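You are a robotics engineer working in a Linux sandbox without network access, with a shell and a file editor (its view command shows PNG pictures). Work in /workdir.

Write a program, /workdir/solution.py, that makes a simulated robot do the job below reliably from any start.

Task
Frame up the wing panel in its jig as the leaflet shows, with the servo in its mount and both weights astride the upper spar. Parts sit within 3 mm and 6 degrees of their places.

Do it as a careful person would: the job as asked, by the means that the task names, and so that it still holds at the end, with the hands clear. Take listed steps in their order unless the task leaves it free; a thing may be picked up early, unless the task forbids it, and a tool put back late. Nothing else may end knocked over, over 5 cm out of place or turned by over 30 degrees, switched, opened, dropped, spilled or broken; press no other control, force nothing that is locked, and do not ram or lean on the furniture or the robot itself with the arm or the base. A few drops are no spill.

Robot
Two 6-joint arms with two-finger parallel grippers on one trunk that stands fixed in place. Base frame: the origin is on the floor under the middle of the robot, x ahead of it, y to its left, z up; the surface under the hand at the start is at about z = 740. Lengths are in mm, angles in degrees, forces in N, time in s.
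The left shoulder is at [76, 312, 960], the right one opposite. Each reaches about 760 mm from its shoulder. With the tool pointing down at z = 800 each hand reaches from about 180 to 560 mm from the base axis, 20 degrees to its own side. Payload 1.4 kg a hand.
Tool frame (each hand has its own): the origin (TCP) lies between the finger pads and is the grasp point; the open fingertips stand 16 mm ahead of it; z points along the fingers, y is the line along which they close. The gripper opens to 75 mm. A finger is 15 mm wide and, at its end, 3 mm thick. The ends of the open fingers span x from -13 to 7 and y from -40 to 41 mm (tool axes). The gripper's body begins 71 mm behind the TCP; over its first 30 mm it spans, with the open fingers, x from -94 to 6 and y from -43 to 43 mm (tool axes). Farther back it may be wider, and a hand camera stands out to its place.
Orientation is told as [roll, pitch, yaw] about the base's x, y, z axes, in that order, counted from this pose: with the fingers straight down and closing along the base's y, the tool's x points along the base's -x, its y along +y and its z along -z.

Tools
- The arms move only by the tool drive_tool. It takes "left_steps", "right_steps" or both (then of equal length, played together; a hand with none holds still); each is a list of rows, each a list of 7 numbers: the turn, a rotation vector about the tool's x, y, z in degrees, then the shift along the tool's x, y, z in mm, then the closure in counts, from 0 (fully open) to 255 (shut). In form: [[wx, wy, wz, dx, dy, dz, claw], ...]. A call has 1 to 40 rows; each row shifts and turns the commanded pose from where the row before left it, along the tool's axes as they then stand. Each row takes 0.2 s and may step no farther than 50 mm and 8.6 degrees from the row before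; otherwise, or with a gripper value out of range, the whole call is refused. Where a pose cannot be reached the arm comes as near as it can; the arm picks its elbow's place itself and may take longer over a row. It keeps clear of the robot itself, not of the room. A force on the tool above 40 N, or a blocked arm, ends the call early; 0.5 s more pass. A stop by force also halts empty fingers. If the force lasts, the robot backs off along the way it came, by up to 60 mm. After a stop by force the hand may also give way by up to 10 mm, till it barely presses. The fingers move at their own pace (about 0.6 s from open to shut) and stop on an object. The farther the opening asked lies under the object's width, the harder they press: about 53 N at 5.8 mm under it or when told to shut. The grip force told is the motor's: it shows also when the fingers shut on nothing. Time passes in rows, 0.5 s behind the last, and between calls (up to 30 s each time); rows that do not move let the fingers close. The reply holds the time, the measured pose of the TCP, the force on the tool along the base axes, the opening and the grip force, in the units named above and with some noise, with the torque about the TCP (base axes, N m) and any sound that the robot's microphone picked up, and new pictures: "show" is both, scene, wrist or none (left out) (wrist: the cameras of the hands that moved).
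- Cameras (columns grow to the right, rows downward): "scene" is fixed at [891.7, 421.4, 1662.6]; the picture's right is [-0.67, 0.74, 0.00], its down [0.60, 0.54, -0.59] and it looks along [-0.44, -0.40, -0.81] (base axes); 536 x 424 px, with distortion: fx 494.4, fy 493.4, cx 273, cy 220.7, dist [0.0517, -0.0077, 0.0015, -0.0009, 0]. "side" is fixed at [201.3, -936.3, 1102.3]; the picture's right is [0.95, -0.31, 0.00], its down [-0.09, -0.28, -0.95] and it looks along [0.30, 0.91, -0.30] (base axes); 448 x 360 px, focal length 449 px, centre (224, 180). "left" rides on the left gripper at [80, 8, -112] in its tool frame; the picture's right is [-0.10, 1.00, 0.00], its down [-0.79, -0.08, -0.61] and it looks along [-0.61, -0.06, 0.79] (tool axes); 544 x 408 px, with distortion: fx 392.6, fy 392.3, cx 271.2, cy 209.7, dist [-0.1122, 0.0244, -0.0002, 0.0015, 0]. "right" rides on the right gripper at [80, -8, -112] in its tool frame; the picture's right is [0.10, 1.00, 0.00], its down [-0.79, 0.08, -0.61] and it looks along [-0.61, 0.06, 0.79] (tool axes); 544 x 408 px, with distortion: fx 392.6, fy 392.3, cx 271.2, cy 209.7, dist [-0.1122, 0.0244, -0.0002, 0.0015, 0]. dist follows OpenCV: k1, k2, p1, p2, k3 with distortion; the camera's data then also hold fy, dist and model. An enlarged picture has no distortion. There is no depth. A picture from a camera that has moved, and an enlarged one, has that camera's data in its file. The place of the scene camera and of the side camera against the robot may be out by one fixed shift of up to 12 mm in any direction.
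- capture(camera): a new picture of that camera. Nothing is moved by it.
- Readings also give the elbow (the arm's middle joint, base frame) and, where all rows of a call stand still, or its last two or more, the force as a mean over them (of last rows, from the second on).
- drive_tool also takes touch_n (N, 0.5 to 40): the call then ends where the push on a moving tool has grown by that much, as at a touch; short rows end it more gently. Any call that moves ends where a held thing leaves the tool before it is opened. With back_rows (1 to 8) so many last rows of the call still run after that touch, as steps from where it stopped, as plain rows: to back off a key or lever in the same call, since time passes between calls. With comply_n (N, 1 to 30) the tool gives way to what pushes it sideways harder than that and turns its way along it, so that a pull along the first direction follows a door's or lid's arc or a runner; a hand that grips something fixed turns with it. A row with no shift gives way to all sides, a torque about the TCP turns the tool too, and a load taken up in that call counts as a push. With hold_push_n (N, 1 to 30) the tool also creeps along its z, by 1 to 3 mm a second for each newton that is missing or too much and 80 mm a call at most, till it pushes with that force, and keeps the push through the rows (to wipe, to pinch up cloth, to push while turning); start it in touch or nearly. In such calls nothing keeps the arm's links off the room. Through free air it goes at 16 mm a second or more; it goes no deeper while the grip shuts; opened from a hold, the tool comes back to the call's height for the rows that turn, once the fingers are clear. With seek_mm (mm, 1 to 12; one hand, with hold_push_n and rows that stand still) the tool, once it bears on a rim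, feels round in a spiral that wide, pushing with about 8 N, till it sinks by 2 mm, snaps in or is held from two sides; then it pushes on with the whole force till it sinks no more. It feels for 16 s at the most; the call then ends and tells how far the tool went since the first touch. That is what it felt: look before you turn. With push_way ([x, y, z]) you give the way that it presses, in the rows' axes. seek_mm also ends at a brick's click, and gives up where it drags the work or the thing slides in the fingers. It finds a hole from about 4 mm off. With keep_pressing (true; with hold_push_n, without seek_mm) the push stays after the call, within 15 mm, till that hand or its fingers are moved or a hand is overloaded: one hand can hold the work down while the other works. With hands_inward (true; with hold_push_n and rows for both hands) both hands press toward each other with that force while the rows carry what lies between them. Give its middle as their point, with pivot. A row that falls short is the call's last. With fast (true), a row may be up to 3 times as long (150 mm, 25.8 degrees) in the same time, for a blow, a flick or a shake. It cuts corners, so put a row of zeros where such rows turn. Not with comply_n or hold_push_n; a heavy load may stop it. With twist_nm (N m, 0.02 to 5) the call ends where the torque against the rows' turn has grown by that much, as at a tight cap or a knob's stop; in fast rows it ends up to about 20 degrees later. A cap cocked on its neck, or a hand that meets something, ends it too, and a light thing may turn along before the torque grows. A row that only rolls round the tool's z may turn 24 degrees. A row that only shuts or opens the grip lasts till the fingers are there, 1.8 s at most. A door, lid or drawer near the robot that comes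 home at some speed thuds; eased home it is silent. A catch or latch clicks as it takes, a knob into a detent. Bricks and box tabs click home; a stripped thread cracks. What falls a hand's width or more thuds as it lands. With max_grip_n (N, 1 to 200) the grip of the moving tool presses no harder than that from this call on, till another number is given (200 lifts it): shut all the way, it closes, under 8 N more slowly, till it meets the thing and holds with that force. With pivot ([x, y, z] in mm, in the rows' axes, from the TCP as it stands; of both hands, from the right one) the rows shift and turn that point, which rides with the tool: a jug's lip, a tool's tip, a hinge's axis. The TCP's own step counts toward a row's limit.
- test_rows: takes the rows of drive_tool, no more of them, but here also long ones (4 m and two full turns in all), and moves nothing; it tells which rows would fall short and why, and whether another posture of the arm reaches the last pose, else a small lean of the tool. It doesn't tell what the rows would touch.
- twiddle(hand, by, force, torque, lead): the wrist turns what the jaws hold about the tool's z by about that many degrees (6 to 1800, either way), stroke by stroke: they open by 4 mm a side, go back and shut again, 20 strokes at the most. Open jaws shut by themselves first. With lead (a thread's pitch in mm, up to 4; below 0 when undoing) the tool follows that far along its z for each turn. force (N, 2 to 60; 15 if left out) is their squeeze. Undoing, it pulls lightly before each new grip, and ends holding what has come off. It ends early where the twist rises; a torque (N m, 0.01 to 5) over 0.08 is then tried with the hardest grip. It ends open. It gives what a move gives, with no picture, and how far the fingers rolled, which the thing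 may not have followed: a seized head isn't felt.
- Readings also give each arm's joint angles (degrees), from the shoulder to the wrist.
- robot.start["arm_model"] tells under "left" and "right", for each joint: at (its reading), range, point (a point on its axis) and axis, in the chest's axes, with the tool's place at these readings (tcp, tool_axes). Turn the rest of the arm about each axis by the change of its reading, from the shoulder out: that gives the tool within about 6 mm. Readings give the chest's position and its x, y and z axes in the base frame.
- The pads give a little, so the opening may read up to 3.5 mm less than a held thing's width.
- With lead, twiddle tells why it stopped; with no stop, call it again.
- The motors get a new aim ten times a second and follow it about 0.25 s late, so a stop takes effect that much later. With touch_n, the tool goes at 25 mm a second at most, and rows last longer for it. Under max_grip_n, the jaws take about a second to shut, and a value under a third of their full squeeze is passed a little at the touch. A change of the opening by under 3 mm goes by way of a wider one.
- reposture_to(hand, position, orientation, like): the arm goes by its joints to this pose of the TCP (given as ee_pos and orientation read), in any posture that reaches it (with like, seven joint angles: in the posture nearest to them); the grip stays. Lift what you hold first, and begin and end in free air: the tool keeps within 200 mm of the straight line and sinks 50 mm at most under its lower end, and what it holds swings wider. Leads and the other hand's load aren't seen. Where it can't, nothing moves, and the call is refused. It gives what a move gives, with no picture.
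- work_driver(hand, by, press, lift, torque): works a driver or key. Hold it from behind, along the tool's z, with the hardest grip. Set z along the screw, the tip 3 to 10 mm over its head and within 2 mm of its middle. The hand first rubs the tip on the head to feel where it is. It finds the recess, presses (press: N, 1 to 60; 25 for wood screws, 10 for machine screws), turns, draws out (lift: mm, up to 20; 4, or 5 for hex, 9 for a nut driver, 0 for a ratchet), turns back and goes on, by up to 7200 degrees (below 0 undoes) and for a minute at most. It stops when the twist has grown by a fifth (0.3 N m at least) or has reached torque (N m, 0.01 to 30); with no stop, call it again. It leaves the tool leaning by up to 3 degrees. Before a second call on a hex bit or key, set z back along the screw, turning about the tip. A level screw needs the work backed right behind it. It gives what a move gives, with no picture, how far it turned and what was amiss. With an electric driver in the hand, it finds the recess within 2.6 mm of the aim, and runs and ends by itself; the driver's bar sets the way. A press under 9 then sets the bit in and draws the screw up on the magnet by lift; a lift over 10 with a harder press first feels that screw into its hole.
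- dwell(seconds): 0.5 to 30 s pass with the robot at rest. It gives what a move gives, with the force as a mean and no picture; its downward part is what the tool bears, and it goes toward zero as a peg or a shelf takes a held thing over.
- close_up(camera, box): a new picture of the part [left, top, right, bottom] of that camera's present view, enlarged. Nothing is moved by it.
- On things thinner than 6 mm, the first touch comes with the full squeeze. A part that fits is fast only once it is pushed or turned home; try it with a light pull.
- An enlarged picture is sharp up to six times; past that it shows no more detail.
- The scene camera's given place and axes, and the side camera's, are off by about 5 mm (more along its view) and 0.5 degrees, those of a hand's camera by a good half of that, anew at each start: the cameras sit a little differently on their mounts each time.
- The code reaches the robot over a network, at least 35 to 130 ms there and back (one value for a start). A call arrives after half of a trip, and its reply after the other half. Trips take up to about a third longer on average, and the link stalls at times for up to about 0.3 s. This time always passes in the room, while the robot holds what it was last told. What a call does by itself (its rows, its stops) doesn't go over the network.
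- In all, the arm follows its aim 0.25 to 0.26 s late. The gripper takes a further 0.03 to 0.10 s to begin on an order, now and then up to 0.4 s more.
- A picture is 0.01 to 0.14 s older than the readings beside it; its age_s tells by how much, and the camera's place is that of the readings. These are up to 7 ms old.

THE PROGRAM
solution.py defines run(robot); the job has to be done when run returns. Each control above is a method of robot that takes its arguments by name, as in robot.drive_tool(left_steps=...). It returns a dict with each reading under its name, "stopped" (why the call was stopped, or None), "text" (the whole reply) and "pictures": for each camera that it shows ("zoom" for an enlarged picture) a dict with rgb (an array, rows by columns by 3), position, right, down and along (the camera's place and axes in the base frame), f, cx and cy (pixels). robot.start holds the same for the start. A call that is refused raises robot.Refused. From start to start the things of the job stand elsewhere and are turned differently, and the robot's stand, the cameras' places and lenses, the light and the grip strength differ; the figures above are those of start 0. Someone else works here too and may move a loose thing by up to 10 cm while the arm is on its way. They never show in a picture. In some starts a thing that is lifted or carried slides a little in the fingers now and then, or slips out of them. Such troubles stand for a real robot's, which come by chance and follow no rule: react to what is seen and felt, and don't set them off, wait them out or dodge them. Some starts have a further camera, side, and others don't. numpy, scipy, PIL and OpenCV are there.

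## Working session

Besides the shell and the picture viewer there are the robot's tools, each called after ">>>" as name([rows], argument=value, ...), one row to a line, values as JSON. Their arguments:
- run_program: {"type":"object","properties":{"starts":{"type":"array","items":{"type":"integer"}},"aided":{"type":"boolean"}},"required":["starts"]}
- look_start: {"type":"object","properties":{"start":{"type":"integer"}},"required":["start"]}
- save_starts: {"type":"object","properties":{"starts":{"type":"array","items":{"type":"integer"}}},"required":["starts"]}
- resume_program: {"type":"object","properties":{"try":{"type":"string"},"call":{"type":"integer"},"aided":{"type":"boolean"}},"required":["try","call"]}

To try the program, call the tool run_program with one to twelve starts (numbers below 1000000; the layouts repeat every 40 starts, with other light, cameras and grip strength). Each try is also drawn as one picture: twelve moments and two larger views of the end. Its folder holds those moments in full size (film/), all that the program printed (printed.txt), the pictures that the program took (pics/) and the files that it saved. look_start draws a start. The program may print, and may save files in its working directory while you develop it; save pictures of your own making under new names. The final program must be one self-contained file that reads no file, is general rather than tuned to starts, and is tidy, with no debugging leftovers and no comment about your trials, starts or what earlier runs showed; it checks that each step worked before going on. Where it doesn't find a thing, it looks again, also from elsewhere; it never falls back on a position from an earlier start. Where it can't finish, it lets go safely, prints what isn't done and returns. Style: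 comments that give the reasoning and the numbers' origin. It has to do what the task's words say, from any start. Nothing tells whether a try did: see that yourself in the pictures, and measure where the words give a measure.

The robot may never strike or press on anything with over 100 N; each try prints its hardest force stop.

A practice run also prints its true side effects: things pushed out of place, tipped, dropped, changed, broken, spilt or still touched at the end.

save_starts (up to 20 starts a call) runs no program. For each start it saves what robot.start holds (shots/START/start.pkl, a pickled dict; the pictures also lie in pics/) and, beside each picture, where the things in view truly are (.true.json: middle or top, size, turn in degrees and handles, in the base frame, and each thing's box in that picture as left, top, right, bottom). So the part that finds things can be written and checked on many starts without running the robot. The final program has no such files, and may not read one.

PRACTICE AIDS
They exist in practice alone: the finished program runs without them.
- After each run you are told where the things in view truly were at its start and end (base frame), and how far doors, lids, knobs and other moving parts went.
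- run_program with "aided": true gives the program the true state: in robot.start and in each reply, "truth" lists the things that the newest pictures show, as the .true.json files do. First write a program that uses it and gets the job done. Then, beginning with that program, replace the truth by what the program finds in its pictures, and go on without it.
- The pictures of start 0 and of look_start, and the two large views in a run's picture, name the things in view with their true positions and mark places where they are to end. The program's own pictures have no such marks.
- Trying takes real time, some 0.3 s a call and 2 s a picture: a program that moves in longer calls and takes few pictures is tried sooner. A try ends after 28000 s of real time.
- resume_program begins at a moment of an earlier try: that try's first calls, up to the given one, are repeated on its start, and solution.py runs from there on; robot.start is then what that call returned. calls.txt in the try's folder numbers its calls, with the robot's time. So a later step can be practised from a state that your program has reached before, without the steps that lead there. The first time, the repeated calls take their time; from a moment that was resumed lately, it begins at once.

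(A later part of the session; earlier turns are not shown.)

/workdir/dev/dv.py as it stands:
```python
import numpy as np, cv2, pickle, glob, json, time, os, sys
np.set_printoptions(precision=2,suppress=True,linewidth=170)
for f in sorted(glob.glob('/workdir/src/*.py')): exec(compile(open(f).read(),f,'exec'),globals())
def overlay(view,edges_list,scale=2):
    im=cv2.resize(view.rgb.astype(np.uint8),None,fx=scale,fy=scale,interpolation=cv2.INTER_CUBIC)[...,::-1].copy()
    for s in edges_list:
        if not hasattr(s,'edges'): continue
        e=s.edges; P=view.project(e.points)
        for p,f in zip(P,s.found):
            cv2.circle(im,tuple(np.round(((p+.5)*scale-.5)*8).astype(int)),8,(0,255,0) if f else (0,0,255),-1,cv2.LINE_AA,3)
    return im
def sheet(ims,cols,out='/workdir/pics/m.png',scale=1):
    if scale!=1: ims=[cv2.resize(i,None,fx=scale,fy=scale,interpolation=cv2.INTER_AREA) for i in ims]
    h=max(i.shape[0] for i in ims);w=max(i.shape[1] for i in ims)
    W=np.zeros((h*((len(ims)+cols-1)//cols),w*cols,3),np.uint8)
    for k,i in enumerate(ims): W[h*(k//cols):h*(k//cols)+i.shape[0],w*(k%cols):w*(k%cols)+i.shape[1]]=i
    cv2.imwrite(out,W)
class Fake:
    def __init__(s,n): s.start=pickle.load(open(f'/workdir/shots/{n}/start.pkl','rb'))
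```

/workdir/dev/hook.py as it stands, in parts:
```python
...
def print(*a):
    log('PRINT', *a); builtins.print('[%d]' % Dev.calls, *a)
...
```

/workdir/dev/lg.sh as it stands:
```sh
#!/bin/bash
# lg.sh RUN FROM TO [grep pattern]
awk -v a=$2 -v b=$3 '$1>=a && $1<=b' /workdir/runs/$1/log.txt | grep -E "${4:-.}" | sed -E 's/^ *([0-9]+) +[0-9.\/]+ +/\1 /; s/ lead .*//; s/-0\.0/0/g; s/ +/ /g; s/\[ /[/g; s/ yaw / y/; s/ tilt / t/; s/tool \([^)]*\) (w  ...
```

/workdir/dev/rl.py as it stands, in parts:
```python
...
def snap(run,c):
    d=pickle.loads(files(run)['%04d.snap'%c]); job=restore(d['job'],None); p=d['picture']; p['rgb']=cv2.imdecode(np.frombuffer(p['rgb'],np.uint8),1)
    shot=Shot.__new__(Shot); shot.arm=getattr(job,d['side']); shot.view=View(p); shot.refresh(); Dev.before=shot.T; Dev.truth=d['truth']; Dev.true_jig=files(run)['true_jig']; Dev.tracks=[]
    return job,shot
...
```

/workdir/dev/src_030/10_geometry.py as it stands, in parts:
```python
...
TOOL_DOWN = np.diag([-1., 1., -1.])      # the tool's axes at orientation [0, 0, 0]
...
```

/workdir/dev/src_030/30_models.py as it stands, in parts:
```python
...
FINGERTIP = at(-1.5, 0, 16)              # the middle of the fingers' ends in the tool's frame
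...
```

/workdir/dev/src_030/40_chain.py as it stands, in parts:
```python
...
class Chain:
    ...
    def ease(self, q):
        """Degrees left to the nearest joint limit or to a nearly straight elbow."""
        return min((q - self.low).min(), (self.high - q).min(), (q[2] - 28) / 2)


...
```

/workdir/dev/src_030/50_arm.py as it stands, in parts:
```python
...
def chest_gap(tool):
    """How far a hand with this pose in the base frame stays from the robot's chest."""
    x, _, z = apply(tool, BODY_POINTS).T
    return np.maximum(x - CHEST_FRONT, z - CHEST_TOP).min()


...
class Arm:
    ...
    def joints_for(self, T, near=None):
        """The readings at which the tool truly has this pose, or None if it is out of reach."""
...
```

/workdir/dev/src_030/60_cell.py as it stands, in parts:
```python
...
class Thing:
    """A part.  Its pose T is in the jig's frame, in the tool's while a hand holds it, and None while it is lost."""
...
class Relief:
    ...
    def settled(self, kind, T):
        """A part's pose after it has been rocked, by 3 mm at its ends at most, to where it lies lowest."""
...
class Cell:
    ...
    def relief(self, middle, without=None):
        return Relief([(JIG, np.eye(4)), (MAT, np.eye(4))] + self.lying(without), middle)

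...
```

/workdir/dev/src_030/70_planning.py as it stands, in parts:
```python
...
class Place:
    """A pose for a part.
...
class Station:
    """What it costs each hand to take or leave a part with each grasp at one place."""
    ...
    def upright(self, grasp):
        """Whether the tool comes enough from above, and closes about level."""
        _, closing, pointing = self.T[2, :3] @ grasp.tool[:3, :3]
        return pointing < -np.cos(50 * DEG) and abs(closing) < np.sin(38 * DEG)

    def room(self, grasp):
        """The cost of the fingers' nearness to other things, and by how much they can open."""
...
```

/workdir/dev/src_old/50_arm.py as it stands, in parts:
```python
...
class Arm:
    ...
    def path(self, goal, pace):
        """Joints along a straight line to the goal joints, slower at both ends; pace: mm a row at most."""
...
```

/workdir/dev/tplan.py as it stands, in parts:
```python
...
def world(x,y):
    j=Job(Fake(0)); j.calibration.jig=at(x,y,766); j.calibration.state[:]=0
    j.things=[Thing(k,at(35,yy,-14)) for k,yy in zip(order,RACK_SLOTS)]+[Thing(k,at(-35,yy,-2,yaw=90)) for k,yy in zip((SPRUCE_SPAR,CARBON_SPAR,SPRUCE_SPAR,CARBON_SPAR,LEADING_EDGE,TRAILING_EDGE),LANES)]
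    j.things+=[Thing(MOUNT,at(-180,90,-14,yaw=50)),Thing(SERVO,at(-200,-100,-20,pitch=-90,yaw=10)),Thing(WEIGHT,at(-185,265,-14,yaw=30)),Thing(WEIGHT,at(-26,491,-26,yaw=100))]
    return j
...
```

View /workdir/pics/m.png

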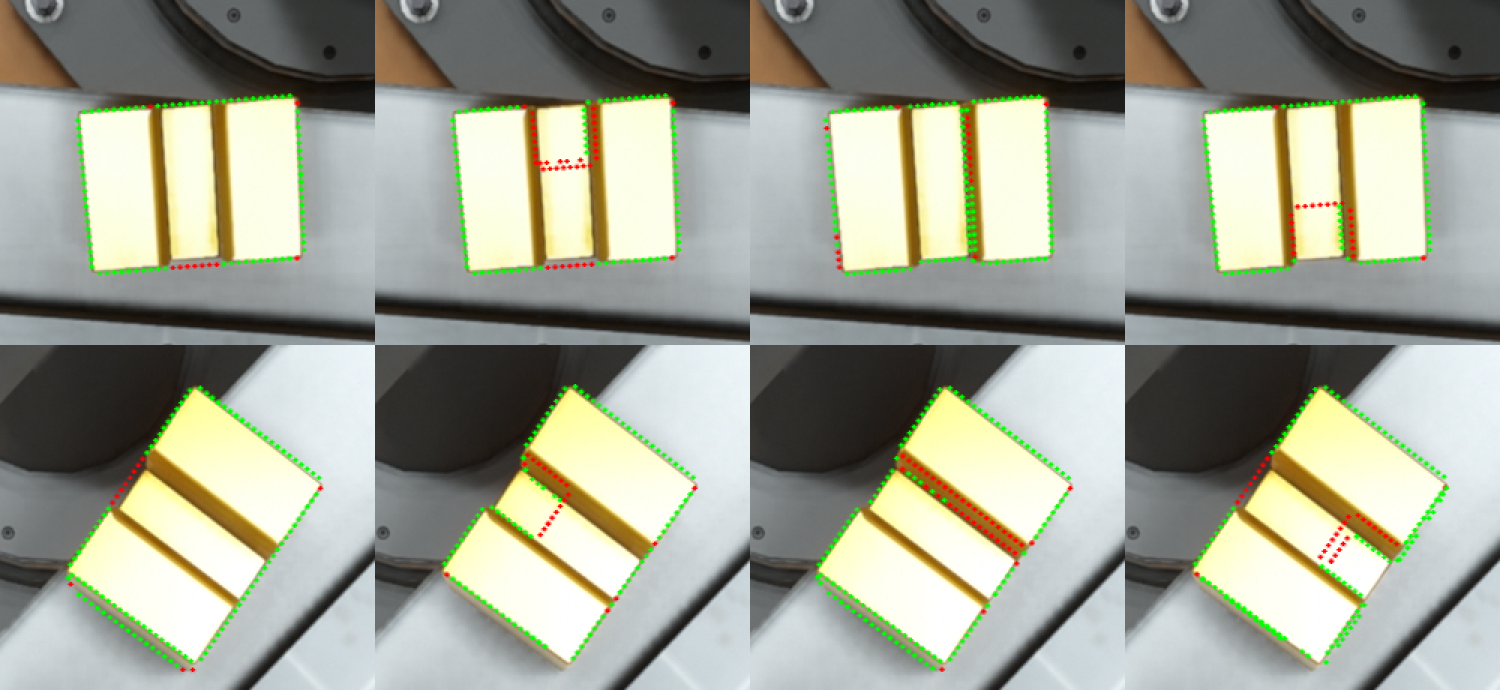

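```bash
cd /workdir; cat > dev/t2.py <<'E'
exec(open('/workdir/dev/rl.py').read())
run='030_start130'; ims=[]
for c,box_ in (615,(140,420,130,290)),(606,(140,420,130,330)),(589,(180,360,120,280)),(593,(170,380,100,310)):
    job,shot=snap(run,c); im=shot.view.rgb.astype(np.uint8)[box_[2]:box_[3],box_[0]:box_[1],::-1]
    ims.append(cv2.resize(im,None,fx=3,fy=3,interpolation=cv2.INTER_CUBIC))
sheet(ims,2)
E
python3 dev/t2.py; dev/lg.sh 030_start130 657 1400 'PRINT|PLAN|STEP|STOP|TEXT|locate . wei|ident.*\(' | head -60
```

```text
660 locate l weight False 0.00 0 [-0|-0] (-224.5 3.3 -25.0|0.9 0.1 98.6) 
664 locate r weight T 0.93 56 [52|58] (-225.1 2.6 -25.9|0.0 -0.2 99.0) 
664 PLAN weight right tip [0. 1.3 12.3] from (-221.0 3.2 1.5|0.2 25.0 9.1) to (-25.0 -137.1 45.4|0.0 25.0 -90.0) cost 9.3 final T open 52 52
667 locate r weight T 0.90 35 [31|33] (-224.5 3.5 -26.2|0.1 -2.2 98.4) 
670 locate r weight T 0.84 51 [41|43] (-223.9 2.7 -26.4|0.1 -0.9 98.5) 
728 locate l weight False 0.00 0 [-0|-0] (-223.0 3.3 -25.5|0.0 -1.2 98.5) 
731 locate r weight T 0.95 57 [54|61] (-223.6 3.5 -25.9|-0.2 0.2 98.5) 
731 PLAN weight right tip [0. 1.3 12.3] from (-219.6 4.1 1.5|-0.2 24.8 8.4) to (-25.0 -137.1 45.4|0.0 25.0 -90.0) cost 13.4 final T open 52 52
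734 locate r weight T 0.90 46 [41|41] (-223.0 3.6 -25.7|-0.8 -1.6 98.4) 
737 locate r weight T 0.89 66 [58|56] (-223.4 2.8 -26.5|0.7 -0.1 98.4) 
740 locate r weight T 0.86 54 [45|45] (-222.6 2.8 -26.3|-0.1 -0.8 98.2) 
798 locate l weight False 0.00 0 [-0|-0] (-223.2 2.1 -25.3|0.1 -0.7 98.3) 
801 locate r weight T 0.98 59 [58|59] (-224.2 2.1 -25.9|-0.1 -0.1 98.2) 
801 PLAN weight right tip [0. 1.3 12.3] from (-220.1 2.7 1.5|0.1 24.9 8.2) to (-25.0 -137.1 45.4|0.0 25.0 -90.0) cost 17.4 final T open 52 52
804 locate r weight T 0.88 44 [38|37] (-223.5 2.6 -25.5|-0.3 -2.3 98.0) 
807 locate r weight T 0.87 60 [51|49] (-224.0 1.7 -26.0|-0.1 0.6 97.8) 
868 locate l weight False 0.00 0 [-0|-0] (-225.3 2.1 -24.7|0.3 0.5 98.2) 
871 locate r weight T 1.00 67 [50|67] (-227.1 2.6 -25.9|0.1 0.1 98.4) 
871 PLAN weight left tip [-0. -1. 17.8] from (-222.0 3.4 7.4|-0.1 20.1 8.3) to (-146.4 -11.4 19.4|0.0 20.0 45.0) cost 15.5 final False open 52 52
877 locate l weight False 0.00 0 [-0|-0] (-227.1 2.6 -25.9|0.1 0.1 98.4) 
877 PRINT the weight is not where it was
878 PRINT the weight would not go in
889 locate l weight T 0.99 86 [85|87] (-26.2 95.7 17.8|-0.3 0.2 1.4) 
889 STEP 18 weight by the tip pics 399
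893 locate r weight T 0.93 54 [50|51] (-226.4 1.6 -24.9|1.6 -2.7 98.1) 
893 PLAN weight left tip [0. 1. 12.2] from (-222.4 0.8 2.7|2.9 21.6 9.2) to (-147.9 -12.9 13.7|0.0 20.0 45.0) cost 17.5 final False open 52 52
899 locate l weight False 0.00 0 [-0|-0] (-226.4 1.6 -24.9|1.6 -2.7 98.1) 
899 PRINT the weight is not where it was
902 locate l weight T 0.89 64 [56|58] (-224.9 -1.3 -25.7|-0.4 0.9 98.2) 
902 PLAN weight right tip [0. 1.3 12.3] from (-221.1 -0.3 1.7|-1.0 24.6 7.8) to (-25.0 -137.1 45.4|0.0 25.0 -90.0) cost 25.4 final T open 52 52
909 locate r weight T 0.87 27 [23|23] (-225.2 1.7 -25.6|-0.1 -1.0 97.6) 
912 locate r weight T 0.84 63 [51|51] (-224.3 0.8 -26.2|1.1 0.2 97.7) 
980 locate l weight False 0.00 0 [-0|-0] (-223.8 1.3 -24.4|1.1 0.0 98.0) 
983 locate r weight T 0.94 67 [44|63] (-224.2 1.9 -25.9|-0.2 0.1 98.1) 
983 PLAN weight right tip [0. 1.3 12.3] from (-220.2 2.5 1.5|-0.1 24.8 8.1) to (-25.0 -137.1 45.4|0.0 25.0 -90.0) cost 29.4 final T open 52 52
986 locate r weight T 0.90 47 [42|44] (-223.6 1.7 -26.1|0 -2.3 98.0) 
989 locate r weight T 0.86 54 [45|46] (-223.2 1.1 -26.1|0.2 -0.5 97.7) 
1056 locate l weight False 0.00 0 [-0|-0] (-225.0 1.2 -24.5|0.8 -0.5 97.7) 
1059 locate r weight T 0.92 55 [50|58] (-225.9 -0.1 -25.9|0.2 0.2 98.3) 
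1059 PLAN weight left tip [-0. -1. 17.8] from (-220.7 0.7 7.5|-0.2 20.2 8.3) to (-146.4 -11.4 19.4|0.0 20.0 45.0) cost 27.7 final False open 52 52
1065 locate l weight False 0.00 0 [-0|-0] (-225.9 -0.1 -25.9|0.2 0.2 98.3) 
1065 PRINT the weight is not where it was
1068 locate l weight T 0.86 70 [59|51] (-226.0 -3.5 -25.7|-0.4 0.9 97.9) 
1068 PLAN weight left tip [-0. -1. 17.8] from (-221.3 -2.3 7.7|-1.0 19.6 7.5) to (-146.4 -11.4 19.4|0.0 20.0 45.0) cost 31.2 final False open 52 52
1071 locate l weight False 0.00 0 [-0|-0] (-226.0 -3.5 -25.7|-0.4 0.9 97.9) 
1071 PRINT the weight is not where it was
1074 locate l weight T 0.87 68 [58|56] (-225.9 -2.2 -26.0|0.1 0.4 98.0) 
1074 PLAN weight right tip [0. 1.3 12.3] from (-221.8 -1.5 1.4|-0.4 25.1 7.8) to (-25.0 -137.1 45.4|0.0 25.0 -90.0) cost 37.2 final T open 52 52
1081 locate r weight T 0.91 42 [38|38] (-225.1 -0.3 -25.7|-1.1 -1.6 97.6) 
1084 locate r weight T 0.87 69 [59|56] (-226.1 -0.4 -26.5|0.9 0.2 97.7) 
1137 PRINT the weight is not seen in the fingers
1144 PRINT the weight would not go in
1155 locate l weight T 0.99 87 [86|87] (-27.3 95.6 17.6|0.1 0.4 2.1) 
1157 locate r weight T 0.93 85 [79|79] (-26.5 95.4 17.9|0.0 -0.2 1.2) 
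1157 STEP 18 weight by the tip pics 505
1160 locate r weight T 0.93 62 [57|51] (-227.4 -1.0 -25.5|0.9 -1.6 98.4) 
1160 PLAN weight left tip [-0. -1. 17.8] from (-221.7 -1.1 7.8|1.7 20.9 9.0) to (-146.4 -11.4 19.4|0.0 20.0 45.0) cost 36.4 final False open 52 52
1167 locate l weight False 0.00 0 [-0|-0] (-227.4 -1.0 -25.5|0.9 -1.6 98.4) 
1167 PRINT the weight is not where it was
1171 locate l weight T 0.88 64 [55|55] (-227.1 -1.7 -25.9|0.1 0.6 98.2) 
```

View /workdir/pics/m.png

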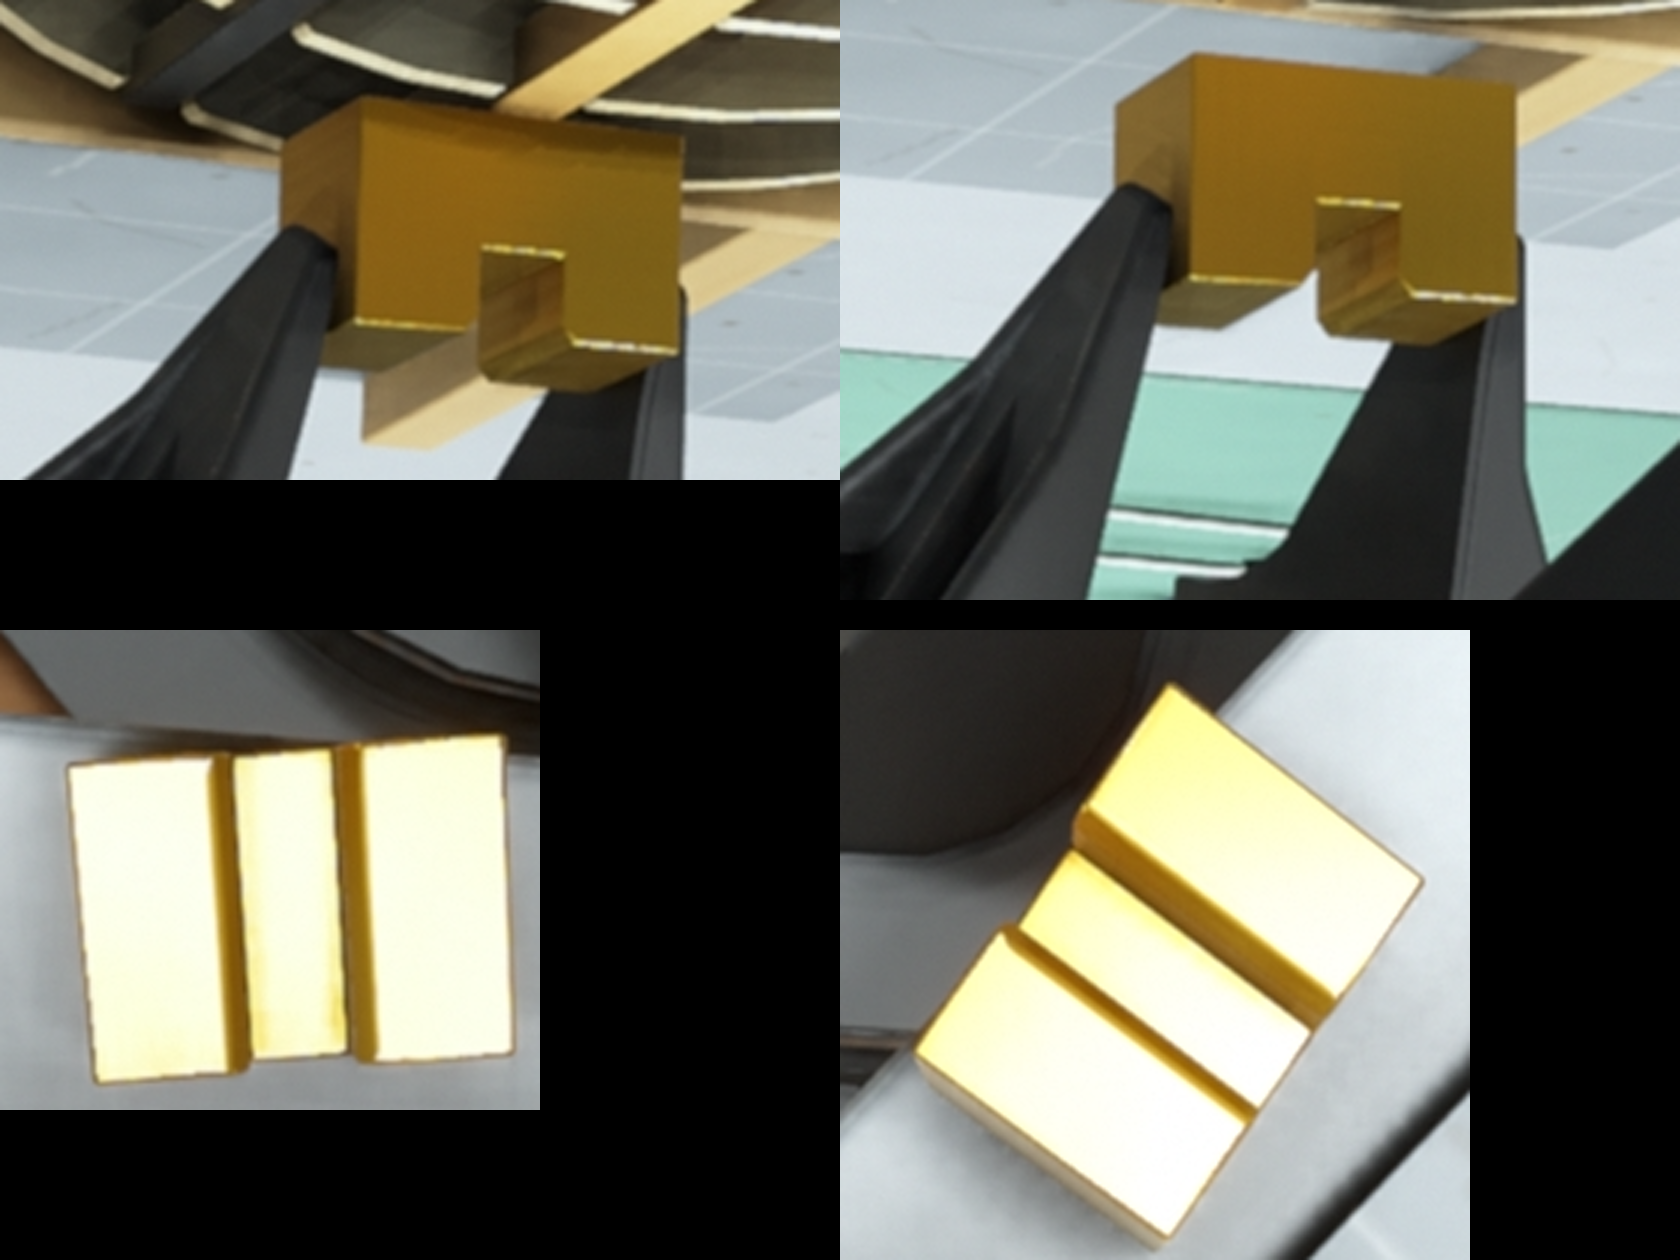

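```bash
cd /workdir; dev/lg.sh 030_start138 380 560 'PRINT|PLAN|STEP|STOP|TEXT|ident.*\(|MAKE' | head -24; echo; dev/lg.sh 030_start138 1080 1112 | head -60
```

```text
456 identify servo margin T 1 8 0.90 130 (-220.9 93.7 -19.9|-149.2 89.8 41.1) TRUE [-164. -11. -9.] y145.0 t0 off [70.1 -102.3 10.9]
459 identify weight margin T 1 10 0.94 130 (-198.8 343.6 -14.0|-6.4 6.1 132.8) 
461 identify weight margin T 1 10 0.98 161 (-82.1 385.0 -13.9|0.1 -0.1 58.7) 
461 PLAN mount right tip [0. 0.4 6.1] from (-157.6 -15.4 6.0|-0.2 -25.0 144.9) to (5.0 -26.7 30.0|0.0 -25.0 90.0) cost 9.3 final T open 48 37
481 STEP 16 servo pics 223
481 PLAN none servo (-220.9 93.7 -19.9|-149.2 89.8 41.1)
481 MAKE_ROOM
481 PRINT no hand can grip the servo as it seems to lie

1080 play r 26 tool (-15.7 -103.8 81.3|-0.1 -9.8 -75.1) w 0.1 F [-0.3 0. 0.6] 
1081 look r 0.93 199 [-0.3 -0. -0.3]
1081 identify servo margin False 2 0 0.00 0 None 
1082 play r 27 tool (-198.1 73.8 80.7|0.2 20.0 0.0) w 0.1 F [-0.3 -0.1 0.6] 
1083 look r jig False 0.00 0 [0. 0. 0.]
1084 look r jig False 1.00 53 [0. 0. 0.]
1084 identify servo margin False 1 4 0.61 63 (-232.3 90.5 -8.8|-171.9 59.5 16.7) TRUE [0. 0. 14.] y-90.0 t0 off [243.8 -89. 29.5]
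1084 find -> T
1084 PLAN servo left tip [-2.2 -0. 19. ] from (-243.0 88.1 -1.8|4.7 29.7 12.1) to (-150.0 105.2 11.1|0.0 26.0 -90.0) cost 13.7 final False open 48 48
1084 PICK
1086 play r 49 tool (-149.5 -399.2 170.0|0.6 -39.9 42.5) w 74.3 F [0.4 0.8 -0.1] 
1087 look r 0.94 570 [0.1 0.6 -0.3]
1089 TEXT ["left hand out of reach, approached as far as the arm can: row 5 (row 5: the arm would meet the robot's body; short by 9.0 mm and 0.0 degrees)"]
1089 play l 52 tool (-241.8 88.4 98.0|4.5 29.9 12.4) w 48.0 F [0.8 0.2 4.5] 
1089 PRINT the left arm was held up
1089 RECOVER
1090 play l 12 tool (-241.1 88.6 145.2|4.8 29.7 12.1) w 48.0 F [0.8 -0.5 -0.6] 
1090 PRINT the left arm was held up
1090 PLAN servo left tip [-2.2 -0. 19. ] from (-243.0 88.1 -1.8|4.7 29.7 12.1) to (-150.0 105.2 11.1|0.0 26.0 -90.0) cost 17.7 final False open 48 48
1090 PICK
1091 TEXT ["left hand out of reach, approached as far as the arm can: row 13 (row 13: the arm would meet the robot's body; short by 8.0 mm and 0.0 degrees)"]
1091 play l 20 tool (-242.9 88.7 97.9|4.5 29.6 12.0) w 48.0 F [1.3 -0.1 4. ] 
1091 PRINT the left arm was held up
1091 RECOVER
1092 play l 12 tool (-242.0 88.9 146.6|4.8 29.8 12.2) w 48.0 F [-0.4 0.1 -1. ] 
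1092 PRINT the left arm was held up
1092 PLAN servo left tip [-2.2 -0. 19. ] from (-243.0 88.1 -1.8|4.7 29.7 12.1) to (-150.0 105.2 11.1|0.0 26.0 -90.0) cost 21.7 final False open 48 48
1092 PICK
1093 TEXT ["left hand out of reach, approached as far as the arm can: row 13 (row 13: the arm would meet the robot's body; short by 8.0 mm and 0.0 degrees)"]
1093 play l 20 tool (-243.0 88.7 98.5|4.4 29.7 12.1) w 48.0 F [1.3 -0.4 4.7] 
1093 PRINT the left arm was held up
1093 RECOVER
1094 play l 12 tool (-243.1 89.1 147.3|4.5 29.9 11.8) w 48.0 F [0.3 -0.1 -0.8] 
1094 PRINT the left arm was held up
1094 PLAN servo left tip [-2.2 -0. 19. ] from (-243.0 88.1 -1.8|4.7 29.7 12.1) to (-150.0 105.2 11.1|0.0 26.0 -90.0) cost 25.7 final False open 48 48
1094 PICK
1095 TEXT ["left hand out of reach, approached as far as the arm can: row 13 (row 13: the arm would meet the robot's body; short by 10.0 mm and 0.0 degrees)"]
1095 play l 20 tool (-243.2 88.0 98.0|4.5 29.2 11.6) w 48.0 F [2.4 -0.5 4.1] 
1095 PRINT the left arm was held up
1095 RECOVER
1096 play l 12 tool (-243.1 88.2 146.5|4.6 29.6 11.7) w 48.0 F [-0.3 0.7 -1.2] 
1096 PRINT the left arm was held up
1096 PLAN servo left tip [-2.2 -0. 19. ] from (-243.0 88.1 -1.8|4.7 29.7 12.1) to (-150.0 105.2 11.1|0.0 26.0 -90.0) cost 29.7 final False open 48 48
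1096 PICK
1097 TEXT ["left hand out of reach, approached as far as the arm can: row 13 (row 13: the arm would meet the robot's body; short by 9.0 mm and 0.0 degrees)"]
1097 play l 20 tool (-243.2 86.6 98.6|4.4 30.0 12.2) w 48.0 F [2.8 -0.5 4.5] 
1097 PRINT the left arm was held up
1097 RECOVER
1098 play l 12 tool (-242.8 87.9 147.6|4.3 30.2 11.9) w 48.0 F [-0.3 -0.2 -0.8] 
1098 PRINT the left arm was held up
1098 PRINT the servo would not go in
1098 REVIEW
1098 CHECK
1099 look r 0.78 354 [-0.1 -0.1 -0.4]
1099 locate r leading edge T 0.88 160 [90|139] (-83.7 1.6 2.3|-0.9 -3.6 -0.7) TRUE [-82. 0. 6.] y-90.0 t0 off [2.1 -1.7 -2.6]
1100 play l 18 tool (-132.8 2.5 146.9|-0.6 -10.7 -0.7) w 0.4 F [3.3 -3.3 0.7] 
1100 miss 4.2 F 4.7
1101 look l 0.95 567 [0.6 0.3 -0.1]
1101 locate l leading edge T 0.98 145 [142|140] (-81.8 0.3 0.3|0.0 0.1 -0.1) TRUE [-82. 0. 6.] y-90.0 t0 off [-0.2 -0.3 -0.6]
1101 CHECK
```

```bash
cd /workdir; cat dev/why.py dev/tplan.py dev/mc.py; python3 dev/why.py "417,-60,SERVO,at(-220.9,93.7,-19.9,-149.2,89.8,41.1)" | tail -40; cat /tmp/mc2.txt | tail -30
```

```text
import sys; sys.path.insert(0,'/workdir/dev')
from tplan import *
def why(x,y,kind,T):
    j=world(x,y); j.things=j.things[:15]; th=Thing(kind,T); j.things.append(th); th.T=T=j.relief(T[:3,3],th).settled(kind,T)
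    s=Station(j.relief(T[:3,3],th),kind,Place(T,11,False))
    up=[g for g in kind.grasps if s.upright(g)]; room=[g for g in up if s.room(g)[0]<99]
    print(kind.name,(x,y),'upright',len(up),'room',len(room))
    for g in [g for g in room if j.left.headroom(T@g.tool,-np.inf)>=-15 and max(a.ease(T@g.tool) for a in j.arms)>0][:30]:
        tool=T@g.tool; e=Rotation.from_matrix(tool[:3,:3]@TOOL_DOWN).as_euler('xyz',degrees=True)
        print('   w',g.width,e.round(),'tip',(g.tool@FINGERTIP)[:3,3],'lean %.0f'%(180-tilt(g.tool)),'head %.0f'%j.left.headroom(tool,-np.inf),[ '%.0f'%a.ease(tool) for a in j.arms],s.room(g),['%.1f'%s.ease(a,g) for a in j.arms])
    m=j.plan(th,[p for _,k,p in STEPS if k is kind][0]); print(m.cost,m.grasp)
why(*eval(sys.argv[1]))
import sys; sys.path.insert(0,'/workdir/dev')
from dv import *
order=[BALSA_RIB,ORANGE_RIB,BROWN_RIB,BALSA_RIB,BALSA_RIB,ORANGE_RIB,BALSA_RIB,BROWN_RIB,BALSA_RIB]
def world(x,y):
    j=Job(Fake(0)); j.calibration.jig=at(x,y,766); j.calibration.state[:]=0
    j.things=[Thing(k,at(35,yy,-14)) for k,yy in zip(order,RACK_SLOTS)]+[Thing(k,at(-35,yy,-2,yaw=90)) for k,yy in zip((SPRUCE_SPAR,CARBON_SPAR,SPRUCE_SPAR,CARBON_SPAR,LEADING_EDGE,TRAILING_EDGE),LANES)]
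    j.things+=[Thing(MOUNT,at(-180,90,-14,yaw=50)),Thing(SERVO,at(-200,-100,-20,pitch=-90,yaw=10)),Thing(WEIGHT,at(-185,265,-14,yaw=30)),Thing(WEIGHT,at(-26,491,-26,yaw=100))]
    return j
def describe(m):
    t=m.grasp.tool@FINGERTIP; R=(m.place.T@m.grasp.tool)[:3,:3]@TOOL_DOWN; e=Rotation.from_matrix(R).as_euler('xyz',degrees=True)
    return '%s(%.0f,%.0f,%.1f)p%.0f y%.0f c%.1f%s'%(m.arm.side[0].upper(),*t[:3,3],e[1],e[2],m.cost,'' if m.final else '>%.0f,%.0f'%(m.place.T[0,3],m.place.T[1,3])+('T' if m.place.tipped is not None else ''))
if __name__=='__main__':
  for x,y in eval(sys.argv[1]):
    j=world(x,y); t0=time.time(); out=[]
    for name,kind,place in STEPS:
        th=min([t for t in j.things if t.kind is kind and not t.placed],key=lambda t:np.linalg.norm(t.T[:3,3]-place.T[:3,3])); o=[]
        for k in range(3):
            m=j.plan(th,ON_TAILS if kind is TRAILING_EDGE else place)
            if m.grasp is None: o.append('FAIL'); break
            m.final=any(gap(m.place.T,w.T)[0]<.1 for w in (ON_TAILS if kind is TRAILING_EDGE else place).ways(kind)); o.append(describe(m)); th.T=m.place.T if m.place.tipped is None else m.place.tipped
            if m.final: break
        th.T=place.T; th.placed=True; out.append(name.replace(' rib in slot','')[:9]+':'+' '.join(o))
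    print((x,y),round(time.time()-t0),'s',' | '.join(out))
"""mc.py SEED N [side] : planner on random block poses"""
import sys; sys.path.insert(0,'/workdir/dev')
from tplan import *
cv2.setNumThreads(1)
def settle(j,th):
    k=th.kind; m=th.middle(); r=j.relief(m,th); T=th.T
    def low(T): return shifted(T,-UP*r.clearance(apply(T,k.surface),-.5))
    T=low(T)
    for it in range(40):
        m=apply(T,k.middle); c=[low(swung(T,m,np.array([np.cos(a),np.sin(a),0])*2*DEG)) for a in np.arange(8)*45*DEG]
        b=min(c,key=lambda P:apply(P,k.middle)[2])
        if apply(b,k.middle)[2]>m[2]-.02: break
        T=b
    th.T=T
rng=np.random.default_rng(int(sys.argv[1])); fails=0
for n in range(int(sys.argv[2])):
    x,y=rng.choice([417,467,517]),rng.choice([-160,-110,-60,-10]); j=world(x,y); j.things=j.things[:15]
    i=rng.choice([15,16,17]) if len(sys.argv)<4 else rng.choice([16,17])
    for name,kind,place in STEPS[:i]:
        c=[t for t in j.things if t.kind is kind and not t.placed]
        if not c: j.things.append(Thing(kind)); c=j.things[-1:]
        c[0].T=place.T; c[0].placed=True
    name,kind,place=STEPS[i]
    px=rng.uniform(max(205-x,-222),-135) if rng.random()<.6 else rng.uniform(max(205-x,-215),max(215-x,-195)); py=rng.uniform(-200,430)
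    rest=kind.RESTS[rng.integers(1,3 if kind is SERVO else 5)] if len(sys.argv)>3 else at()
    if len(sys.argv)>3: px=rng.uniform(-228,-214); py=rng.uniform(-200,400)
    th=Thing(kind,at(px,py,20,yaw=rng.uniform(-180,180))@rest@at(*-kind.middle)); j.things.append(th); settle(j,th); T0=th.T; o=[]; t0=time.time(); ok=False
    for k in range(6):
        m=j.plan(th,place)
        if m.grasp is None: o.append('FAIL'); break
        ok=m.final=any(gap(m.place.T,w.T)[0]<.1 for w in place.ways(kind)); o.append(describe(m)); th.T=m.place.T if m.place.tipped is None else m.place.tipped
        if ok: break
    if not ok or len(o)>3 or m.cost>14: print('ok ' if ok else 'BAD',(x,y),kind.name,'base x %.0f'%(px+x),'at(%.0f,%.0f,%.1f,%.0f,%.0f,%.0f)'%(*T0[:3,3],*Rotation.from_matrix(T0[:3,:3]).as_euler('xyz',degrees=True)),'tilt %.0f'%tilt(T0),' '.join(o),'%.0fs'%(time.time()-t0),flush=True)
    fails+=not ok
print('fails',fails,'of',sys.argv[2])
servo (417, -60) upright 280 room 151
13.475446772289976 <dv.Grasp object at 0x7f060e51d190>
<sys>:0: UserWarning: Gimbal lock detected. Setting third angle to zero since it is not possible to uniquely determine all angles.
ok  (np.int64(417), np.int64(-110)) servo base x 190 at(-217,395,-20.0,41,-90,0) tilt 90 L(3,0,16.8)p30 y-90 c22.4>-150,332 L(2,0,13.5)p45 y90 c5.8>-150,345 L(-0,0,12.5)p5 y0 c4.4>-150,-15 R(0,0,18.5)p0 y90 c2.6 16s
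ok  (np.int64(417), np.int64(-60)) weight base x 201 at(-204,-137,-2.3,109,10,-108) tilt 109 R(0,2,13.1)p23 y0 c7.8>-138,-75T R(-0,-3,16.0)p20 y90 c2.6>-150,-2 R(-0,-2,12.7)p23 y-45 c4.0>-147,-108T R(-0,-1,12.2)p-20 y90 c1.8 11s
BAD (np.int64(417), np.int64(-60)) servo base x 199 at(-232,-29,-20.0,5,90,0) tilt 90 FAIL 3s
fails 1 of 25
```

```bash
cd /workdir; cat > dev/why2.py <<'E'
import sys; sys.path.insert(0,'/workdir/dev')
from tplan import *
import warnings; warnings.simplefilter('ignore')
def why(x,y,kind,T):
    j=world(x,y); j.things=j.things[:15]; th=Thing(kind,T); j.things.append(th); th.T=T=j.relief(T[:3,3],th).settled(kind,T)
    s=Station(j.relief(T[:3,3],th),kind,Place(T,11,False)); seen=set()
    for g in [g for g in kind.grasps if s.upright(g)]:
        tool=T@g.tool; e=Rotation.from_matrix(tool[:3,:3]@TOOL_DOWN).as_euler('xyz',degrees=True); B=j.calibration.jig@tool
        if chest_gap(B)<-12: continue
        qs=[a.joints_for(tool) for a in j.arms]
        if all(q is None for q in qs): continue
        key=(g.width,tuple(e.round()),s.room(g)[0]<99)
        if key in seen: continue
        seen.add(key)
        print('w',g.width,e.round(),'tip',(g.tool@FINGERTIP)[:3,3].round(1),'gap %.0f'%chest_gap(B),'room',s.room(g),[None if q is None else ('%.0f'%a.chain.ease(q),q.round()) for a,q in zip(j.arms,qs)],['%.1f'%s.ease(a,g) for a in j.arms])
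    print(j.left.chain.low,j.left.chain.high)
why(*eval(sys.argv[1]))
E
python3 dev/why2.py "417,-60,SERVO,at(-220.9,93.7,-19.9,-149.2,89.8,41.1)" | sed 's/array//g; s/  */ /g'
```

```text
w 32 [ 0. 20. 10.] tip [ 3.3 -0. 17.2] gap -6 room (7.0, 16) [('44', ([ 49., 39., 115., 37., 73., 58.])), ('30', ([58., 52., 89., 53., 75., 46.]))] ['inf', 'inf']
w 32 [ 0. 30. 10.] tip [ 3. -0. 17.8] gap 3 room (inf, 0.0) [('40', ([ 45., 46., 108., 44., 66., 52.])), ('24', ([55., 60., 78., 64., 69., 41.]))] ['5.9', '5.9']
w 32 [ 0. 40. 10.] tip [ 2.7 -0. 18.2] gap 14 room (inf, 0.0) [('35', ([ 43., 54., 101., 53., 59., 45.])), ('12', ([53., 70., 65., 76., 64., 36.]))] ['1.8', '2.6']
w 32 [ 0. 50. 10.] tip [ 2.2 -0. 18.7] gap 42 room (inf, 0.0) [('25', ([40., 62., 92., 63., 54., 38.])), None] ['0.7', 'inf']
w 32 [ 0. 25. 10.] tip [ 3.2 -0. 17.5] gap -3 room (7.0, 16) [('42', ([ 47., 42., 112., 40., 69., 55.])), ('28', ([57., 56., 84., 58., 72., 43.]))] ['inf', 'inf']
w 32 [ 0. 35. 10.] tip [ 2.9 -0. 18. ] gap 11 room (inf, 0.0) [('38', ([ 44., 50., 105., 48., 62., 49.])), ('18', ([54., 65., 72., 70., 67., 38.]))] ['2.2', '2.2']
w 32 [ 0. 45. 10.] tip [ 2.5 -0. 18.5] gap 28 room (inf, 0.0) [('31', ([41., 58., 96., 57., 56., 42.])), ('5', ([53., 75., 58., 83., 62., 33.]))] ['1.0', 'inf']
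w 32 [ 0. 20. 10.] tip [ 7.3 -0. 17.2] gap -10 room (inf, 0.0) [('44', ([ 49., 39., 115., 36., 73., 58.])), ('30', ([58., 52., 89., 52., 75., 46.]))] ['inf', 'inf']
w 32 [ 0. 15. 10.] tip [-0.6 -0. 16.9] gap -11 room (0.0, 16) [('45', ([ 51., 35., 118., 34., 77., 60.])), ('33', ([59., 48., 94., 49., 79., 48.]))] ['inf', 'inf']
w 32 [ 0. 25. 10.] tip [ 7.2 -0. 17.5] gap -7 room (inf, 0.0) [('42', ([ 47., 43., 112., 40., 69., 55.])), ('28', ([57., 56., 84., 58., 72., 43.]))] ['inf', 'inf']
[-148. -88. 2. -88. 2. -118.] [173. 118. 175. 88. 178. 118.]
```

```bash
cd /workdir; grep -A3 '^WRIST' dev/src_027/30_models.py; grep -n 'WRIST\|BODY_POINTS\|HAND_OUTLINE' src/*; for s in 127 139 120 133 125; do echo == $s; dev/lg.sh 030_start$s 0 2000 'PRINT|TEXT|STOP|test.*short'; done
```

```text
WRIST = union([box((-50, 12), (-72, 72), (-100, -56), 'robot'), box((-94, -50), (-45, 45), (-100, -71), 'robot'),
               box((-80, -8), (-36, 36), (-270, -100), 'robot')])
FINGERTIP = at(-1.5, 0, 16)              # the middle of the fingers' ends in the tool's frame
FINGER_POINTS = fingers_solid(1e-3).edge_points(1.5)
src/30_models.py:107:WRIST = union([box((-50, 12), (-72, 72), (-100, -56), 'robot'), box((-105, -50), (-50, 50), (-100, -62), 'robot'),
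src/30_models.py:111:BODY_POINTS = union([WRIST, box((70, 106), (-22, 22), (-141, -105), 'robot')]).edge_points(25)     # with the camera
src/30_models.py:112:HAND_OUTLINE = np.vstack([fingers_solid(40).corners, BODY_POINTS])
src/50_arm.py:22:    x, _, z = apply(tool, BODY_POINTS).T
src/50_arm.py:87:        in_base, points = self.calibration.jig @ T, apply(T, BODY_POINTS)
src/50_arm.py:97:        points = apply(T, HAND_OUTLINE if load is None else np.vstack([HAND_OUTLINE, load]))
src/60_cell.py:148:            things += [(fingers_solid(arm.opening), tool), (WRIST, tool)]
src/60_cell.py:178:        backdrop = Drawing(shot.view, [(WRIST, seen)], shot.T[2, :3])
src/70_planning.py:57:            if clear(-.6, 0) and self.relief.clearance(apply(tool, BODY_POINTS), 10) > 3:
== 127
493 PRINT the weight has moved
497 PRINT the weight has moved
526 STOPPED stopped in row 13 (left hand): the held thing left the tool; the commanded pose is now the measured one
526 PRINT the left arm stopped short: stopped in row 13 (left hand): the held thing left the tool; the commanded pose is now the measured one
526 PRINT the weight has left the fingers
544 STOPPED stopped in row 32 (left hand): the held thing left the tool; the commanded pose is now the measured one
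544 PRINT the left arm stopped short: stopped in row 32 (left hand): the held thing left the tool; the commanded pose is now the measured one
544 PRINT the weight has left the fingers
572 PRINT the weight would not go in
617 PRINT The panel is framed up.
== 139
465 PRINT the left arm was held up
475 PRINT the left arm was held up
476 PRINT the left arm was held up
587 PRINT the left arm was held up
695 PRINT The panel is framed up.
== 120
415 PRINT the left arm was held up
549 PRINT The panel is framed up.
== 133
418 PRINT the right arm cannot reach [5. -21. 52.]
489 PRINT The panel is framed up.
== 125
267 PRINT the fingers did not close on the balsa rib
579 PRINT The panel is framed up.
```

```bash
cd /workdir; dev/lg.sh 030_start127 486 575 'PRINT|PLAN|STEP|STOP|TEXT|held|locate|ident.*\(|RECOV|GIVE|miss|play.*w [23]' | cut -c1-170 | head -70
```

```text
486 miss 3.2 F 0.6
487 locate r weight T 0.99 82 [81|81] (-24.4 94.3 18.0|0.6 -0.1 -0.7) 
487 STEP 18 weight by the tip pics 221
487 PLAN weight left tip [0. 2.1 17.1] from (-99.7 450.5 6.3|-32.9 -37.4 27.0) to (-150.0 351.1 9.3|0.0 45.0 90.0) cost 3.0 final False open 52 52
489 locate l weight T 0.74 63 [-18|41] (-90.6 450.8 6.3|180.0 30.0 95.7) 
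491 locate l weight T 0.39 30 [-17|-19] (-89.8 455.3 14.3|-179.6 28.7 95.6) 
493 locate l weight T 0.42 32 [-31|-12] (-94.7 449.7 10.5|166.3 25.5 83.2) 
493 PRINT the weight has moved
493 RECOVER
494 PLAN weight left tip [-5.2 0. 20.8] from (-94.8 432.1 9.7|13.0 18.4 -86.7) to (-150.0 229.5 19.4|0 -45.0 -90.0) cost 4.9 final False open 42 42
497 locate l weight T 0.86 43 [36|42] (-89.5 449.9 14.4|175.9 21.1 93.8) 
497 PRINT the weight has moved
497 RECOVER
498 PLAN weight left tip [3.1 -0. 20.6] from (-87.8 436.4 7.4|-4.3 -28.8 97.4) to (-150.0 346.6 14.2|0.0 40.0 90.0) cost 2.5 final False open 42 42
501 locate l weight T 0.72 38 [23|25] (-88.9 448.8 10.7|179.1 16.1 94.0) 
503 locate l weight T 1.00 61 [61|68] (-89.3 448.7 11.1|179.5 15.7 94.8) 
504 play l 3 tool (-88.5 435.7 3.6|-1.1 -33.9 95.0) w 25.9 F [4.1 -0.1 0.2] 
505 play l 39 w 25.9 F [-0.7 -0.9 -0.2] held (-150.5 357.9 36.6|-31.7 89.8 -121.7)
506 play l 3 w 25.9 F [0.6 -0.1 -1.8] held (-150.5 357.7 36.7|-31.9 89.8 -121.8)
509 play l 14 w 25.9 F [1.3 -0.1 -0.7] held (-150.9 357.9 11.0|-174.9 89.8 95.2)
510 play l 3 w 25.9 F [0.4 0.3 -1.1] held (-151.4 357.6 10.7|-151.7 89.8 118.3)
512 play l 7 w 25.9 F [0.4 -0.7 -0.8] held (-149.9 357.5 11.1|80.0 89.7 -10.1)
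513 play l 3 w 25.9 F [-0.4 0.4 -1.3] held (-150.1 357.6 11.3|76.9 89.8 -13.2)
514 play l 12 w 25.9 F [-3.2 -0.2 3.7] held (-150.5 357.8 5.2|-54.0 89.8 -144.3)
517 locate r weight False 0.85 28 [23|26] (-150.5 357.8 5.2|-54.0 89.8 -144.3) 
519 locate l weight T 0.85 81 [-20|67] (-150.3 351.9 4.0|4.3 89.9 -86.1) 
519 PLAN weight left tip [-5.2 0. 15.2] from (-150.4 326.5 21.6|0.0 44.9 -90.4) to (-150.0 2.5 11.4|0 -45.0 -90.0) cost 5.4 final False open 42 42
522 locate l weight T 0.98 55 [54|54] (-149.7 352.6 3.9|172.7 89.8 82.2) 
524 locate l weight T 0.98 65 [64|63] (-150.1 352.7 4.0|-167.3 87.8 102.2) 
525 play l 3 tool (-149.0 325.9 22.1|-0.4 45.3 -91.0) w 25.5 F [-0.7 0.1 0.2] 
526 STOPPED stopped in row 13 (left hand): the held thing left the tool; the commanded pose is now the measured one
526 PRINT the left arm stopped short: stopped in row 13 (left hand): the held thing left the tool; the commanded pose is now the measured one
526 RECOVER
526 PRINT the weight has left the fingers
532 identify weight margin False 1 10 0.98 153 (-153.4 303.7 4.0|-118.5 89.9 -29.8) 
535 identify weight margin T 2 18 0.98 153 (-153.5 303.7 4.0|-120.8 89.9 -32.1) 
535 PLAN weight left tip [-5.2 0. 15.2] from (-152.9 329.1 21.6|-0.1 45.0 88.6) to (-150.0 2.5 11.4|0 -45.0 -90.0) cost 4.9 final False open 42 42
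538 locate l weight T 0.96 54 [52|52] (-153.4 303.5 3.9|-160.7 89.8 -72.0) 
540 locate l weight T 1.00 67 [67|67] (-153.3 303.9 3.1|50.4 89.7 139.2) 
542 locate l weight T 0.99 66 [65|65] (-153.8 303.9 2.9|46.7 89.6 135.3) 
543 play l 3 tool (-152.5 332.7 20.4|0.4 44.3 89.7) w 26.0 F [-1.4 -1.9 0.8] 
544 STOPPED stopped in row 32 (left hand): the held thing left the tool; the commanded pose is now the measured one
544 PRINT the left arm stopped short: stopped in row 32 (left hand): the held thing left the tool; the commanded pose is now the measured one
544 RECOVER
544 PRINT the weight has left the fingers
549 identify weight margin T 1 5 0.96 165 (-49.7 241.1 4.1|-115.1 89.8 8.6) 
549 PLAN weight left tip [3.5 -0. 16. ] from (-63.8 262.1 13.7|0.2 -30.1 -56.4) to (-150.0 260.6 18.3|0.0 43.0 90.0) cost 4.0 final False open 42 42
551 locate l weight T 0.99 70 [69|69] (-49.4 241.1 4.2|174.7 89.3 -61.4) 
553 locate l weight T 1.00 77 [77|77] (-49.2 241.1 4.3|166.6 89.5 -69.3) 
554 play l 3 tool (-68.0 262.1 12.3|-0.5 -30.7 -55.6) w 26.1 F [-2.4 0.6 -0.9] 
556 play l 62 w 26.1 F [-0.3 -0.6 -1.4] held (-151.9 258.5 39.3|-0.3 16.4 -89.5)
557 play l 3 w 26.1 F [0. 0.4 -0.4] held (-151.9 258.5 39.3|-0.3 16.4 -89.5)
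560 play l 23 w 26.1 F [-0.3 -0.3 -0.1] held (-152.8 260.1 -1.8|-0.3 17.0 -89.9)
561 play l 3 w 26.1 F [-0.1 -0.1 -1.5] held (-152.8 260.0 -1.7|-0.3 17.0 -89.9)
563 play l 7 w 26.1 F [-1.4 0. -1.8] held (-151.9 259.6 0|-0.2 16.6 -89.7)
564 play l 3 w 26.1 F [-0.7 0.8 -1.9] held (-151.8 259.2 0.1|-0.2 16.6 -89.7)
565 play l 6 w 26.1 F [-1.2 0.3 -0.9] held (-150.9 258.5 -1.1|0.2 16.8 -89.9)
566 play l 3 w 26.1 F [0. 0.2 -1. ] held (-150.9 258.5 -1.0|0.2 16.8 -89.9)
567 play l 12 w 26.1 F [-0.3 1.1 0.9] held (-152.7 259.1 -9.7|-0.2 17.0 -90.2)
570 locate r weight T 1.00 57 [57|44] (-153.1 254.8 -13.9|0 -0.2 -89.9) 
571 miss 4.0 F 1.3
572 locate l weight T 0.99 94 [93|93] (-152.5 255.6 -13.9|0.1 -0.1 -90.3) 
572 PRINT the weight would not go in
573 locate r leading edge T 0.93 169 [138|157] (-83.5 0.0 2.0|-0.7 -3.7 -0.5) TRUE [-82. 1. 6.] y-90.0 t0 off [1.9 0.9 -2.3]
574 miss 3.1 F 2.5
575 locate l leading edge T 0.91 208 [188|165] (-81.6 0.5 0.5|0.0 -0.1 0.1) TRUE [-82. 1. 6.] y-90.0 t0 off [-0.4 0.5 -0.8]
```

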